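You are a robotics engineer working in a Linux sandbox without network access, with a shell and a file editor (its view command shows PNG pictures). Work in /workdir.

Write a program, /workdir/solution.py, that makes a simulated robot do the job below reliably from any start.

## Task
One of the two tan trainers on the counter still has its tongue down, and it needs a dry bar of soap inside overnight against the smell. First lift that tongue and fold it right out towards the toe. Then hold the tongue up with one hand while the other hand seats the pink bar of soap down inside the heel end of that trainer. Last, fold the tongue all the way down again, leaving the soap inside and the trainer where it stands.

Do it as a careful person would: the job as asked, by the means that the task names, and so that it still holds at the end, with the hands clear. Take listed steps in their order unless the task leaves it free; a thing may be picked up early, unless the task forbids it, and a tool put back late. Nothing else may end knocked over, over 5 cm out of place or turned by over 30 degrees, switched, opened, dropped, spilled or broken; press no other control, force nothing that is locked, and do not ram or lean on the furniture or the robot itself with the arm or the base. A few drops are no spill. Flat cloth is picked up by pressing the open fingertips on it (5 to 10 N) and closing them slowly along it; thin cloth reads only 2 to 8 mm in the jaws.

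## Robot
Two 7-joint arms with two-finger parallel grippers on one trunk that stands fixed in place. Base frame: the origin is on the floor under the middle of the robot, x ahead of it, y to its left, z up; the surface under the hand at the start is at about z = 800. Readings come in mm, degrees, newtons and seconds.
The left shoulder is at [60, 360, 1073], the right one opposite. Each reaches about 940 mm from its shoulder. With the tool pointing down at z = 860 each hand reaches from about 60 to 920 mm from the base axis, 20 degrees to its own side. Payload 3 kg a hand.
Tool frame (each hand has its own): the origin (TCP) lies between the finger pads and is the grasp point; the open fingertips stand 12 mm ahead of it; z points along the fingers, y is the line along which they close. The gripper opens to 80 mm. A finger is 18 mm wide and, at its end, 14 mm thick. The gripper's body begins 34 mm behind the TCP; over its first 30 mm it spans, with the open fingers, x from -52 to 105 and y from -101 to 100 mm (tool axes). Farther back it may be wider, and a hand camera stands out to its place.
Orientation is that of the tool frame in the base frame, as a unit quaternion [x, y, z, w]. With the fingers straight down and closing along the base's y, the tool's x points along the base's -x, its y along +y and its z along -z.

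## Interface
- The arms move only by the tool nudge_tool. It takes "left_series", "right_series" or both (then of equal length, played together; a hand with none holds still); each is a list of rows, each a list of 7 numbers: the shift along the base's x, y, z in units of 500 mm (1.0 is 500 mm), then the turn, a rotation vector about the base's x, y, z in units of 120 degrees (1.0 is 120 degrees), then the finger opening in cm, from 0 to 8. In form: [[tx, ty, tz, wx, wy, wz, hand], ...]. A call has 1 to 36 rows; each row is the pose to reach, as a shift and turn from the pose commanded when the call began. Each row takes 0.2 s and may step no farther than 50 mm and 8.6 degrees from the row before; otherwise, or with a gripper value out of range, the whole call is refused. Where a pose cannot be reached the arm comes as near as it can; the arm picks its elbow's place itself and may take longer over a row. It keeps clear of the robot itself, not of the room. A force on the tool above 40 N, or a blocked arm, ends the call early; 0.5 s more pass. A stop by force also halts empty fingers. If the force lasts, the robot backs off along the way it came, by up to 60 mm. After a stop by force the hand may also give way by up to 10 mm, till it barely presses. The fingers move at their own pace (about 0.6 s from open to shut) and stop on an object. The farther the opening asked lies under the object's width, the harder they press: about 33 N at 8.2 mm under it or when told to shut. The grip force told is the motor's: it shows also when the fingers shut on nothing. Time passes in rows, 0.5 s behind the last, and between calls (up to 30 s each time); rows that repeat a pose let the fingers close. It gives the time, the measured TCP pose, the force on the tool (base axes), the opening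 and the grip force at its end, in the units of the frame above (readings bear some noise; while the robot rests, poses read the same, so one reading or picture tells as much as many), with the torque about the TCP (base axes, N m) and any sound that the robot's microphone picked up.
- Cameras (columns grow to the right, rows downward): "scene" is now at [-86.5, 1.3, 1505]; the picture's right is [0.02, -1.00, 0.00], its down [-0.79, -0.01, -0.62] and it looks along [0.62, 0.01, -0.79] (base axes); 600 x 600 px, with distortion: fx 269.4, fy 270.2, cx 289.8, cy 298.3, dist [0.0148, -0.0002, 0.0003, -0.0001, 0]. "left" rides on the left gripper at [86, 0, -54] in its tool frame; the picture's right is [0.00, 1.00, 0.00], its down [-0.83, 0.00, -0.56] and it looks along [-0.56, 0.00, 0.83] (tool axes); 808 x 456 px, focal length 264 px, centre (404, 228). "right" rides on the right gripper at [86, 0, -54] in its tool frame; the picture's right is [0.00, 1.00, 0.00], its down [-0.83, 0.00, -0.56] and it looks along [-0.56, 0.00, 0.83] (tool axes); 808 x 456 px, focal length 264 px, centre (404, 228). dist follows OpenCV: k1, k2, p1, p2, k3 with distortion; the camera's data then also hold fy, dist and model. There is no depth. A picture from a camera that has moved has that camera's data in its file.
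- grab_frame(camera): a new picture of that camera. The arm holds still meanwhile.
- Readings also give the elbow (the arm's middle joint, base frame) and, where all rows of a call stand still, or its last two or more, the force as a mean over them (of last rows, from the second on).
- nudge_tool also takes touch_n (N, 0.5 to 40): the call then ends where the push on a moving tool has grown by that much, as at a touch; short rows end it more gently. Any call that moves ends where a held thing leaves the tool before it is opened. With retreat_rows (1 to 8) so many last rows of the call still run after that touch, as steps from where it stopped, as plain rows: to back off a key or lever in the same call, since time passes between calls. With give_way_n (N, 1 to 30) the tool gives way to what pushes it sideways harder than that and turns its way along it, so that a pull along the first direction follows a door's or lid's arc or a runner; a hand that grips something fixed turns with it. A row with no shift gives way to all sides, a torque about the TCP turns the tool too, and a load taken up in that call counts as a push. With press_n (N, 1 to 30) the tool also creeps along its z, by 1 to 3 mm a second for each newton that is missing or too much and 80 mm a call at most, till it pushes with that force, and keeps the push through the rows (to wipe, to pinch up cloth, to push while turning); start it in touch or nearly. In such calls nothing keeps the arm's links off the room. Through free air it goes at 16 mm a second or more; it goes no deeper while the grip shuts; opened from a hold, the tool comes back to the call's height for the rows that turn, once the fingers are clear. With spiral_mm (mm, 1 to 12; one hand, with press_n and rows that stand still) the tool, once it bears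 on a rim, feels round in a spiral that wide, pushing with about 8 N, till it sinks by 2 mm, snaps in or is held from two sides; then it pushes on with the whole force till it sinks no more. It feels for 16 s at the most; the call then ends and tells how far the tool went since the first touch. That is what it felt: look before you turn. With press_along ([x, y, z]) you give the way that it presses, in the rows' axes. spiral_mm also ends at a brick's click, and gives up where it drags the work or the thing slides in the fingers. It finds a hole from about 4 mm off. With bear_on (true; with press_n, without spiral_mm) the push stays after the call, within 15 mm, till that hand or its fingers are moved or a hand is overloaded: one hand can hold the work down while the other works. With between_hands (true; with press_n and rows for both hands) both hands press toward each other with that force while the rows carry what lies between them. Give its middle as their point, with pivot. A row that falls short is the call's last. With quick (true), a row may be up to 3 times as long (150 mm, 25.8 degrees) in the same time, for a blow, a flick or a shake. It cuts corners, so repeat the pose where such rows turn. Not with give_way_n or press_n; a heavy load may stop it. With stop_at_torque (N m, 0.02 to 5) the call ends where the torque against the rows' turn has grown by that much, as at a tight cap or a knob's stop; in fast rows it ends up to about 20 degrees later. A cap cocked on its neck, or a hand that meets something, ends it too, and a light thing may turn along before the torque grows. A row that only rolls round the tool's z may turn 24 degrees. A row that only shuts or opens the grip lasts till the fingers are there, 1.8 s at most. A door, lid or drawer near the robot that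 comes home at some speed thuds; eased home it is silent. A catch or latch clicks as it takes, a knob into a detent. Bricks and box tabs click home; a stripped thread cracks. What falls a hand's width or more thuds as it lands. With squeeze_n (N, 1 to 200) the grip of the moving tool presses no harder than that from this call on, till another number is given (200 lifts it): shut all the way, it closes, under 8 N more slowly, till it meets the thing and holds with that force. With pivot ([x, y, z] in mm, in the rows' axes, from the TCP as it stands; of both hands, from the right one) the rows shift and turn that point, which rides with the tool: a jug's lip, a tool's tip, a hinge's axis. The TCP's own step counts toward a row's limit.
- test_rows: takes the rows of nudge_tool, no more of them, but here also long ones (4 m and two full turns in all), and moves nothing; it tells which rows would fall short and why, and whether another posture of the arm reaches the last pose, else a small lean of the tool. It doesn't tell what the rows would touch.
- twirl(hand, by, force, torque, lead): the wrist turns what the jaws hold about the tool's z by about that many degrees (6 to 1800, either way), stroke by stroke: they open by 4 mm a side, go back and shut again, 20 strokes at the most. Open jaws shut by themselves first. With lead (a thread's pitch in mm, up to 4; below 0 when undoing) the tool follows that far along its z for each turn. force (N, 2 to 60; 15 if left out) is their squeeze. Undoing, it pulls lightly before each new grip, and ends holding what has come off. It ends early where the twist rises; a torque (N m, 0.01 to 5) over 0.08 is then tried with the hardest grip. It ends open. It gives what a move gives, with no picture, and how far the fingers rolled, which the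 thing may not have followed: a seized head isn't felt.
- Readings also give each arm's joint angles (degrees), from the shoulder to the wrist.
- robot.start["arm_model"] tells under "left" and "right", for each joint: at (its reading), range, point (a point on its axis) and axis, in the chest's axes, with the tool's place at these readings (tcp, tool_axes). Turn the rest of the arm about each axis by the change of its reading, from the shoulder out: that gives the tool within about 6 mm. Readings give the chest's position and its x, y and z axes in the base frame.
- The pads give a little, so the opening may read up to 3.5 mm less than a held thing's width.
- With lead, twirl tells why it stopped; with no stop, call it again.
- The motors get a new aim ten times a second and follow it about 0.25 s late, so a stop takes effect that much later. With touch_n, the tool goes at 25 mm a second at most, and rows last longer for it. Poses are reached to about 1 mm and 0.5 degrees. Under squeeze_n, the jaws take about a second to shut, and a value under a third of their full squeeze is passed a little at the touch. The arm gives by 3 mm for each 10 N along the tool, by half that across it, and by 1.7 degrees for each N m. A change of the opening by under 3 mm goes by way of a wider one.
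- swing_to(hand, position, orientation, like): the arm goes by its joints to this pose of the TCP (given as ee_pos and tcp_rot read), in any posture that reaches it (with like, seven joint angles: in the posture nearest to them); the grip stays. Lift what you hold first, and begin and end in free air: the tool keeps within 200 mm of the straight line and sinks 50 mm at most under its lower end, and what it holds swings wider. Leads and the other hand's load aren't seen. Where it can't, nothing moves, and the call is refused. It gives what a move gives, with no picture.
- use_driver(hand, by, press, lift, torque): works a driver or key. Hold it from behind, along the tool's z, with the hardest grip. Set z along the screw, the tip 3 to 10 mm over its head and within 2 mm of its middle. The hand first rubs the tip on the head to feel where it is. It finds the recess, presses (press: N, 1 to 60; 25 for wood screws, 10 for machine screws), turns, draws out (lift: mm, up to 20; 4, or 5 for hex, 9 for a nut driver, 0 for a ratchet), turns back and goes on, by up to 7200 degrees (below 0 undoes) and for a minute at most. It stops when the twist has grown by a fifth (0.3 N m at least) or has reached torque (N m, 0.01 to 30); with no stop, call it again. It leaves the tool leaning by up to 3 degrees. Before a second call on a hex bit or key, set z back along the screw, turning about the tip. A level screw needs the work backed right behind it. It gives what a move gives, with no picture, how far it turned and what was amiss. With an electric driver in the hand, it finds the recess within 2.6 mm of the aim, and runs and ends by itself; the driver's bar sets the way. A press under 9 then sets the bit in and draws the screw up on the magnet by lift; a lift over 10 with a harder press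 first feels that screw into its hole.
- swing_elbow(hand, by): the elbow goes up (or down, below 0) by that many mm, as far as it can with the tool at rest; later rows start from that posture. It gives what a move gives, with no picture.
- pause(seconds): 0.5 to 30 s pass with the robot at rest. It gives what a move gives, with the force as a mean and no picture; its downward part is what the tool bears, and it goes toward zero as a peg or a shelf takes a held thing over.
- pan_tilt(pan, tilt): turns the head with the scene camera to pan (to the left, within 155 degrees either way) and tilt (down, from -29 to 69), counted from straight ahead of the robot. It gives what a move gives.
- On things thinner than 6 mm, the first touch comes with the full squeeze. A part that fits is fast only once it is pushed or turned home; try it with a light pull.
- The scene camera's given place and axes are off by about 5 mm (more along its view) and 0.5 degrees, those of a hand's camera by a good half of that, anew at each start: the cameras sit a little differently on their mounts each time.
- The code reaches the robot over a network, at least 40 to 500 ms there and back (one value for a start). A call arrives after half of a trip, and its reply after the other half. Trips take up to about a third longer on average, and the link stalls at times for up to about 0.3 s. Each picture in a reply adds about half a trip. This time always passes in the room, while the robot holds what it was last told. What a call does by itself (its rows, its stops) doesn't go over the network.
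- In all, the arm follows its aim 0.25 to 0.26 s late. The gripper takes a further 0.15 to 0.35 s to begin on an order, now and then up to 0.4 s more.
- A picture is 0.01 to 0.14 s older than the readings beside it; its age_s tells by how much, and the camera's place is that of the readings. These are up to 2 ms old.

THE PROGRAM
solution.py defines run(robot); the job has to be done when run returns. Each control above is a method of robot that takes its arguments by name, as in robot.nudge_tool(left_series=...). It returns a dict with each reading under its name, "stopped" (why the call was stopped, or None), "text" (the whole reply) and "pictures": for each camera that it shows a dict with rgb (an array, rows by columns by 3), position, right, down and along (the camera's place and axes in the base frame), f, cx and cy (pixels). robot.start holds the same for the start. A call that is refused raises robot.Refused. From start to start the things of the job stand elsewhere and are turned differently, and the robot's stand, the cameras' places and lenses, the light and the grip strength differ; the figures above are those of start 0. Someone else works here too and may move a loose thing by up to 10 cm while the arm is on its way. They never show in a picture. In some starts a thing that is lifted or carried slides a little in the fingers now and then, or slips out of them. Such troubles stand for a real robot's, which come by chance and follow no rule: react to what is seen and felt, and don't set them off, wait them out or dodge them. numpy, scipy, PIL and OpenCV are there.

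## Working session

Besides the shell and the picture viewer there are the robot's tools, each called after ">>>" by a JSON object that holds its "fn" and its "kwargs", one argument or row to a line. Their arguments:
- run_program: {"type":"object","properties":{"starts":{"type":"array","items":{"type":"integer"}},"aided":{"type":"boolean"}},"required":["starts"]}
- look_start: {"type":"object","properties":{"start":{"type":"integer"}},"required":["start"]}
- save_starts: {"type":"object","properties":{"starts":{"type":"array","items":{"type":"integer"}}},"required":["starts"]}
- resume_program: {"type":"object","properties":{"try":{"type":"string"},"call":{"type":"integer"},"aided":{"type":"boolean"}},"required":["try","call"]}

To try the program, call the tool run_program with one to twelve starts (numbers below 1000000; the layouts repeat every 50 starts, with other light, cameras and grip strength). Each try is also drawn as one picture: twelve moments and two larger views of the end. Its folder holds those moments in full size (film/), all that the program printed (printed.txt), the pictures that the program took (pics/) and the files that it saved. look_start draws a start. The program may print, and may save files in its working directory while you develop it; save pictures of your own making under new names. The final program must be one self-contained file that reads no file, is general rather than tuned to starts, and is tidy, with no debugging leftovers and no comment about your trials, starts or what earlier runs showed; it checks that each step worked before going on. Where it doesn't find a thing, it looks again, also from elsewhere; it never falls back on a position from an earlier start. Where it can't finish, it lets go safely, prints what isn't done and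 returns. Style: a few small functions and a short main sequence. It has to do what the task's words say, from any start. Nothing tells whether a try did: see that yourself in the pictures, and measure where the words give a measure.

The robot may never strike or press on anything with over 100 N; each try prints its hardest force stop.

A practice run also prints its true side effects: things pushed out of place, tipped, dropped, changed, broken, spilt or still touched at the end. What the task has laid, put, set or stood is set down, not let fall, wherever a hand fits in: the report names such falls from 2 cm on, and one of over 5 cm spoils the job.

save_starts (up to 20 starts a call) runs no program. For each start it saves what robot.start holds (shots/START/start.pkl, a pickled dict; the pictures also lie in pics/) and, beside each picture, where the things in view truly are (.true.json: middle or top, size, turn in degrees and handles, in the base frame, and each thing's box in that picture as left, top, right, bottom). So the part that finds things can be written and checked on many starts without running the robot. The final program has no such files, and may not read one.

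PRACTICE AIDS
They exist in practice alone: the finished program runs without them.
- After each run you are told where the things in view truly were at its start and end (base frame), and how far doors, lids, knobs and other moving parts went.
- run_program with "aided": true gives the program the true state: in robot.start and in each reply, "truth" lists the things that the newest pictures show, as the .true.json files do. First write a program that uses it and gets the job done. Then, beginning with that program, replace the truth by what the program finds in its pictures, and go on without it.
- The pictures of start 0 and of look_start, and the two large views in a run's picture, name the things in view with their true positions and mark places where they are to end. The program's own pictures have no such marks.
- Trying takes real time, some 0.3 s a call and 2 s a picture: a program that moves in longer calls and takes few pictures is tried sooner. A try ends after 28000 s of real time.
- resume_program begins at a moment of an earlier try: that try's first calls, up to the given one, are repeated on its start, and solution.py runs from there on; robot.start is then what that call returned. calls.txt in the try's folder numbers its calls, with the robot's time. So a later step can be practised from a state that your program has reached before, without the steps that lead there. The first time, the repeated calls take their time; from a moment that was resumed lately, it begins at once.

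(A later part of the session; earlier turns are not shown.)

```bash
cd /workdir; ls; ls dev src runs; cat src/a_geometry.py
```

```text
dev
pics
runs
shots
solution.py
src
start0
dev:
cam1.py
coarse.py
e1.py
e10.py
e11.py
e12.py
e13.py
e14.py
e15.py
e16.py
e17.py
e18.py
e19.py
e2.py
e20.py
e3.py
e4.py
e5.py
e6.py
e7.py
e8.py
e9.py
follow.py
geo.py
hand_over.py
ho2.py
kin.py
lib.py
m.png
m0.png
m1.png
pads.py
pads2.py
pads3.py
pink.py
shoe1.py
shoe2.py
soap1.py
soap2.py
truth.py

runs:
004_start0
005_start0
006_start0
007_start0
008_start0
009_start0
010_start0
011_start0
012_start0
013_start0
014_start31
015_start16
016_start16
017_start16
017_start31
018_start10
018_start31
019_start16
020_start16
021_start16
022_start16
023_start16
024_start0
024_start1

src:
a_geometry.py
"""Fold a trainer's tongue out, seat the bar of soap in its heel and fold the tongue back.

The trainer's collar is too narrow for fingers that hold the bar across its width. So the left
hand picks the bar up and passes it to the right hand, which takes it across its thickness,
stands it on edge on the footbed and tips it flat there. Lengths are in mm, angles in degrees.
"""
import itertools

import cv2
import numpy as np
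from scipy.optimize import least_squares
from scipy.spatial.transform import Rotation


class Failed(Exception):
    """A step did not work and cannot be made to."""


# ---------------------------------------------------------------- geometry

class Pose:
    """A place and a rotation. Poses chain with *, and calling one maps points."""

    def __init__(self, place=(0, 0, 0), rotation=None):
        self.place = np.array(place, float)
        self.rotation = Rotation.identity() if rotation is None else rotation

    def __mul__(self, other):
        return Pose(self(other.place), self.rotation * other.rotation)

    def __call__(self, points):
        return np.asarray(points, float) @ self.rotation.as_matrix().T + self.place

    def inverse(self):
        return Pose(-self.rotation.inv().apply(self.place), self.rotation.inv())

    def raised(self, height):
        return Pose(self.place + (0, 0, height), self.rotation)


def at(x, y, z):
    return Pose((x, y, z))


def turn(axes, *angles):
    return Pose(rotation=Rotation.from_euler(axes, angles if len(axes) > 1 else angles[0], degrees=True))


def tool(x, y, z, tilt=0, roll=0):
    """A hand pointing down, its top leaning back by tilt and to the right by roll."""
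    return at(x, y, z) * turn('XY', roll, 180 - tilt)


def standing(x, y, yaw):
    return at(x, y, 0) * turn('z', yaw)


def stood(points, stands):
    """The points as they lie for each (x, y, yaw) of stands."""
    x, y, yaw = np.asarray(stands, float).T[..., None]
    cos, sin = np.cos(np.radians(yaw)), np.sin(np.radians(yaw))
    u, v, z = points.T
    return np.stack([x + cos * u - sin * v, y + sin * u + cos * v, z + 0 * x], axis=-1)


def grid(*axes):
    return np.array(list(itertools.product(*axes)), float)
```

```bash
cd /workdir; cat dev/lib.py
```

```text
import numpy as np, cv2
from scipy.spatial.transform import Rotation as Rot

DOWN = Rot.from_quat([0, 1, 0, 0])

def unit(v):
    v = np.asarray(v, float)
    return v / np.linalg.norm(v)

def frame(z, x):
    z = unit(z); x = np.asarray(x, float); x = unit(x - z * (x @ z))
    return Rot.from_matrix(np.column_stack([x, np.cross(z, x), z]))

CAM_P = np.array([86., 0, -54]); CAM_A = np.array([-.563, 0, .826]); CAM_D = np.array([-.826, 0, -.563])

def cam_pose(eye, at, down):
    """tool pose that puts the camera at eye looking at 'at', picture's down along 'down'"""
    W = frame(np.subtract(at, eye), down); T = frame(CAM_A, CAM_D)
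    R = W * T.inv()
    return np.asarray(eye, float) - R.apply(CAM_P), R

class Bot:
    def __init__(s, robot):
        s.r = robot; s.last = dict(robot.start)
        s.grip = {h: s.last[h + '_gripper_width'] for h in ('left', 'right')}
    def take(s, o):
        s.last.update(o); return o
    def pos(s, h): return np.array(s.last[h + '_ee_pos'], float)
    def rot(s, h): return Rot.from_quat(s.last[h + '_tcp_rot'])
    def force(s, h): return np.array(s.last[h + '_wrist_force'], float)
    def rows(s, h, way, step=40, turn=7.5):
        p0, r0 = s.pos(h), s.rot(h); p, r = p0, r0; out = []
        for w in way:
            q, t = np.asarray(w[0], float), w[1]
            g = w[2] if len(w) > 2 else s.grip[h]
            s.grip[h] = g
            d = (t * r.inv()).as_rotvec()
            n = max(1, int(np.ceil(max(np.linalg.norm(q - p) / step, np.degrees(np.linalg.norm(d)) / turn))))
            for k in range(1, n + 1):
                rr = Rot.from_rotvec(d * k / n) * r
                out.append([*((p + (q - p) * k / n - p0) / 500), *(np.degrees((rr * r0.inv()).as_rotvec()) / 120), min(8, g / 10)])
            p, r = q, t
        return [[float(x) for x in row] for row in out]
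    def go(s, h, *way, step=40, turn=7.5, **kw):
        rows = s.rows(h, way, step, turn)
        if len(rows) > 36:
            if len(way) > 1:
                for w in way: o = s.go(h, w, step=step, turn=turn, **kw)
                return o
            rows = rows[:36]; print('CUT')
        o = s.take(s.r.nudge_tool(**{h + '_series': rows}, **kw))
        print(h, 'to', np.round(way[-1][0], 1), 'at', s.pos(h), 'rot err %.1f' % np.degrees((s.rot(h) * way[-1][1].inv()).magnitude()), 'F', s.force(h), 'w', s.last[h + '_gripper_width'], 'stop', o['stopped'], 'pics', list(o.get('pictures', {})))
        return o
    def snap(s, cam):
        return s.take(s.r.grab_frame(camera=cam))['pictures'][cam]

def thing(b, name):
    for t in b.last.get('truth', []):
        if t['name'] == name: return t

class Shoe:
    def __init__(s, pivot, yaw):
        s.o = np.array([pivot[0], pivot[1], 0.]); s.R = Rot.from_euler('z', yaw, degrees=True)
    def at(s, u, v, z): return s.o + s.R.apply([u, v, z])
    def loc(s, p): return s.R.inv().apply(np.asarray(p, float) - s.o)
    def tool(s, tilt=0, spin=0):
        return s.R * Rot.from_euler('y', -tilt, degrees=True) * Rot.from_euler('z', spin, degrees=True) * DOWN

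def true_shoe(b):
    g = thing(b, 'right shoe tongue')
    return Shoe(g['pivot'], np.degrees(np.arctan2(-g['axis'][0], g['axis'][1])))
def quiet(f, *a, **k):
    import io, contextlib
    with contextlib.redirect_stdout(io.StringIO()): return f(*a, **k)
def tongue_pose(S, ang, tilt, u0=-68, z0=906, ahead=6):
    r = np.hypot(u0, z0 - 888); e = np.arctan2(z0 - 888, -u0) + np.radians(ang)
    R = S.tool(tilt)
    return S.at(-r * np.cos(e), 0, 888 + r * np.sin(e)) - R.apply([0, 0, ahead]), R
def show(b, S, tag='', h='left'):
    g = thing(b, 'right shoe tongue'); n = thing(b, 'inside of the right trainer')
    print(tag, 'tongue', g and (g['now'], g['pivot']), 'yaw', n and n['yaw'], 'tcp', S.loc(b.pos(h)).round(1).tolist(), 'w', b.last[h + '_gripper_width'], b.last[h + '_grasp_force'], 'F', b.force(h), b.last[h + '_moment'], b.last['stopped'])
def polar(S, ang, r, e0, tilt, ahead):
    e = np.radians(e0 + ang); R = S.tool(tilt)
    return S.at(-r * np.cos(e), 0, 888 + r * np.sin(e)) - R.apply([0, 0, ahead]), R
def pinch(b, sq=5, h='left'):
    quiet(b.go, h, (b.pos(h), b.rot(h), 0), squeeze_n=sq)
    b.take(b.r.pause(seconds=1))
def soap_state(b, S, tag=''):
    s = thing(b, 'bar of soap')
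    print(tag, 'soap', s and (S.loc(s['centre']).round().tolist(), 'yaw', s['yaw'], 'tilt', s['tilt'], s['foot_top_z']), 'tcp', S.loc(b.pos('right')).round(1).tolist(), 'w', b.last['right_gripper_width'], 'F', b.force('right').tolist(), (b.last['stopped'] or '')[:20])
def soap_grips(phi=45, d=24, t=30, aR=15, wR=13):
    f, tt = np.radians(phi), np.radians(t)
    zL = np.array([-np.sin(f), -np.cos(f), 0]); RL = frame(zL, [-np.cos(f), np.sin(f), 0]); pL = np.array([d, 0, 0]) - 3 * zL
    zR = np.array([np.sin(tt), 0, -np.cos(tt)]); RR = frame(zR, [-1, 0, 0]); pR = np.array([aR, 0, wR]) - 3 * zR
    return pL, RL, pR, RR
def exact(b, h, p, R, *g, **kw):
    quiet(b.go, h, (p, R, *g), **kw)
    if not b.last['stopped']: quiet(b.go, h, (p, R), (p, R), **kw)
def lean(S, tilt, roll):
    """roll > 0: the top of the hand leans to the right"""
    return S.R * Rot.from_euler('x', roll, degrees=True) * Rot.from_euler('y', -tilt, degrees=True) * DOWN
def stretch(p, R, sh=(60, 360, 1073)):
    z = R.apply([0, 0, 1]); q = p - 207 * z - sh
    return np.hypot(np.linalg.norm(q - z * (q @ z)) - 88, q @ z)
def hold_pose(S, ang, roll, deep=3, lim=712):
    for tau in range(-6, 40, 1):
        R = lean(S, tau, roll); p = polar(S, ang, 90, 15, 0, 0)[0] - R.apply([0, 0, 3 - deep])
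        if stretch(p, R) < lim: return p, R
```

```bash
cd /workdir/dev; for f in e11.py e12.py e15.py e19.py e20.py; do echo "#### $f"; cat $f; done
```

```text
#### e11.py
def run(robot):
    b = Bot(robot)
    S = true_shoe(b)
    s = thing(b, 'bar of soap'); P = Shoe(s['centre'], s['yaw']); R = P.tool(-45)
    pL, RL, pR, RR = soap_grips()
    p = P.at(24, 0, 816) - R.apply([0, 0, 3])
    quiet(b.go, 'right', ([400, -420, 1150], DOWN))
    b.go('left', (p + [0, 0, 220], P.tool(-20)), (p + [0, 0, 50], R))
    exact(b, 'left', p, R, touch_n=4); print(b.pos('left') - p, b.last['stopped'], b.last['left_joint angles'])
    pinch(b, 30, 'left'); show(b, S); soap_state(b, S)
    b.go('left', (p + [0, 0, 160], R)); b.snap('left'); soap_state(b, S)
    W = Rot.from_euler('z', 50, degrees=True) * Rot.from_euler('x', 35, degrees=True); c = np.array([440, -40, 1005])
    exact(b, 'left', c + W.apply(pL), W * RL); print(b.last['left_joint angles']); b.snap('left'); soap_state(b, S)
    print(thing(b, 'bar of soap'))
    q, Q = c + W.apply(pR), W * RR
    b.go('right', (q - Q.apply([0, 0, 150]), Q, 48))
    b.go('right', (q - Q.apply([0, 0, 60]), Q)); b.snap('right')
    print(robot.test_rows(right_series=b.rows('right', [(q, Q)], step=5))['text'])
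    exact(b, 'right', q, Q, touch_n=3); print(b.pos('right') - q, b.last['stopped'], b.last['right_joint angles']); b.snap('right'); b.snap('left'); b.snap('scene')
    pinch(b, 30, 'right'); show(b, S, h='right'); soap_state(b, S)
    quiet(b.go, 'left', (b.pos('left'), b.rot('left'), 66)); b.take(robot.pause(seconds=.5))
    b.go('left', (b.pos('left') - b.rot('left').apply([0, 0, 80]), b.rot('left')), touch_n=3)
    show(b, S, h='right'); print(thing(b, 'bar of soap')); b.snap('right')
#### e12.py
T, UC = 30, -143
def run(robot):
    b = Bot(robot); b.grip['right'] = 0
    S = Shoe([760, 73], 8)
    pL, RL, pR, RR = soap_grips()
    # right hand back, left to the tongue
    b.go('right', ([400, -200, 1080], S.tool(T)))
    R = S.tool(0)
    b.go('left', (b.pos('left') + [0, 60, 60], b.rot('left'), 80), (S.at(-88, 0, 1050), R), (S.at(-88, 0, 960), R))
    b.snap('left')
    p, R = polar(S, 0, 90, 15, 0, 3)
    exact(b, 'left', p, R, touch_n=4); pinch(b, 6); show(b, S)
    a = 0
    for a1 in (30, 60, 80, 100, 120, 140, 155):
        quiet(b.go, 'left', *[polar(S, x, 90, 15, max(0, x - 95) / 4, 3) for x in np.linspace(a, a1, 5)[1:]]); a = a1
        show(b, S, a1)
        if b.last['left_gripper_width'] < 58: return
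    R = S.tool(T)
    at = lambda u, z: S.at(u + pR[0], 0, z + pR[2])
    b.go('right', (at(-260, 1000), R), (at(UC, 975), R))
    exact(b, 'right', at(UC, 960), R); b.snap('right'); b.snap('left'); soap_state(b, S)
    for z in (930, 900, 885, 875, 870, 866, 862):
        quiet(b.go, 'right', (at(UC, z), R), touch_n=4, step=8); soap_state(b, S, z)
        if b.last['stopped']: break
    b.snap('right'); b.snap('left'); show(b, S)
#### e15.py
T, RR, UC = 22, 10, -148
def run(robot):
    b = Bot(robot); b.grip['right'] = 0; b.grip['left'] = 0
    S = true_shoe(b)
    pL, RL, pR, _ = soap_grips()
    quiet(b.go, 'left', (b.pos('left'), b.rot('left'), 80)); b.take(robot.pause(seconds=.5))
    p, R = hold_pose(S, 154, -15)
    exact(b, 'left', p, R, touch_n=4); show(b, S, 'rolled'); pinch(b, 5); show(b, S, 'pinched'); b.snap('left')
    R = lean(S, T, RR); B = R * soap_grips()[3].inv()
    at = lambda u, v, z: S.at(u, v, z) + B.apply(pR)
    b.go('right', (at(UC - 30, -150, 950), R), (at(UC, -60, 950), R))
    exact(b, 'right', at(UC, 0, 945), R, touch_n=4); b.snap('right'); soap_state(b, S)
    for z in (920, 900, 885, 878, 873, 869, 865, 861):
        quiet(b.go, 'right', (at(UC, 3, z), R), touch_n=4, step=8); soap_state(b, S, z)
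        if b.last['stopped']: break
    print(b.last['right_moment'])
    b.snap('right'); b.snap('left'); show(b, S)
#### e19.py
def run(robot):
    b = Bot(robot); b.grip['right'] = 0; b.grip['left'] = 0
    S = Shoe([759, 73], 7.3)
    R = lean(S, 12, 3)
    for k in range(3):
        quiet(b.go, 'right', (S.at(-142, 14, 918), R, 0)); b.take(robot.pause(seconds=1))
        quiet(b.go, 'right', (S.at(-142, 14, 875), R), touch_n=3, step=3); soap_state(b, S, 'touch')
        for v in (4, -4, -11, -17):
            p = b.pos('right'); q = p + S.R.apply([0, v - S.loc(p)[1], 0])
            quiet(b.go, 'right', (q, R), (q, R), (q, R), press_n=4, step=2); soap_state(b, S, v)
        p = b.pos('right')
        quiet(b.go, 'right', *[(p, R)] * 10, press_n=8); soap_state(b, S, 'sink')
        quiet(b.go, 'right', (S.at(-142, -5, 918), R)); soap_state(b, S, 'off'); print(thing(b, 'right tan trainer'))
        if thing(b, 'bar of soap')['tilt'] < 15: break
    quiet(b.go, 'right', (S.at(-140, 0, 925), R), (S.at(-125, -5, 955), lean(S, 15, 10), 60)); b.snap('right'); soap_state(b, S, 'out')
#### e20.py
import json
def run(robot):
    b = Bot(robot)
    S = true_shoe(b); log = {'pivot': S.o.tolist()}
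    robot.pan_tilt(pan=0, tilt=50)
    quiet(b.go, 'right', ([380, -380, 1150], DOWN)); quiet(b.go, 'left', ([380, 420, 1150], DOWN)); b.snap('scene')
    for h, away in (('left', [380, 420, 1150]), ('right', [380, -380, 1150])):
        for eye, at in (((-190, 0, 1130), (-110, 0, 900)), ((-190, 0, 1040), (-120, 0, 900)), ((-230, 60, 1040), (-120, 0, 900)), ((-230, -60, 1040), (-120, 0, 900))):
            p, R = cam_pose(S.at(*eye), S.at(*at), S.R.apply([1, 0, 0]))
            quiet(b.go, h, (p, R)); b.take(robot.pause(seconds=.5)); b.snap(h)
            print(h, eye, np.round(b.pos(h) - p, 1), b.last[h + '_joint angles'])
        quiet(b.go, h, (b.pos(h), b.rot(h), 30)); b.take(robot.pause(seconds=1)); b.snap(h); print(b.last[h + '_gripper_width'])
        quiet(b.go, h, (away, DOWN, 80))
```

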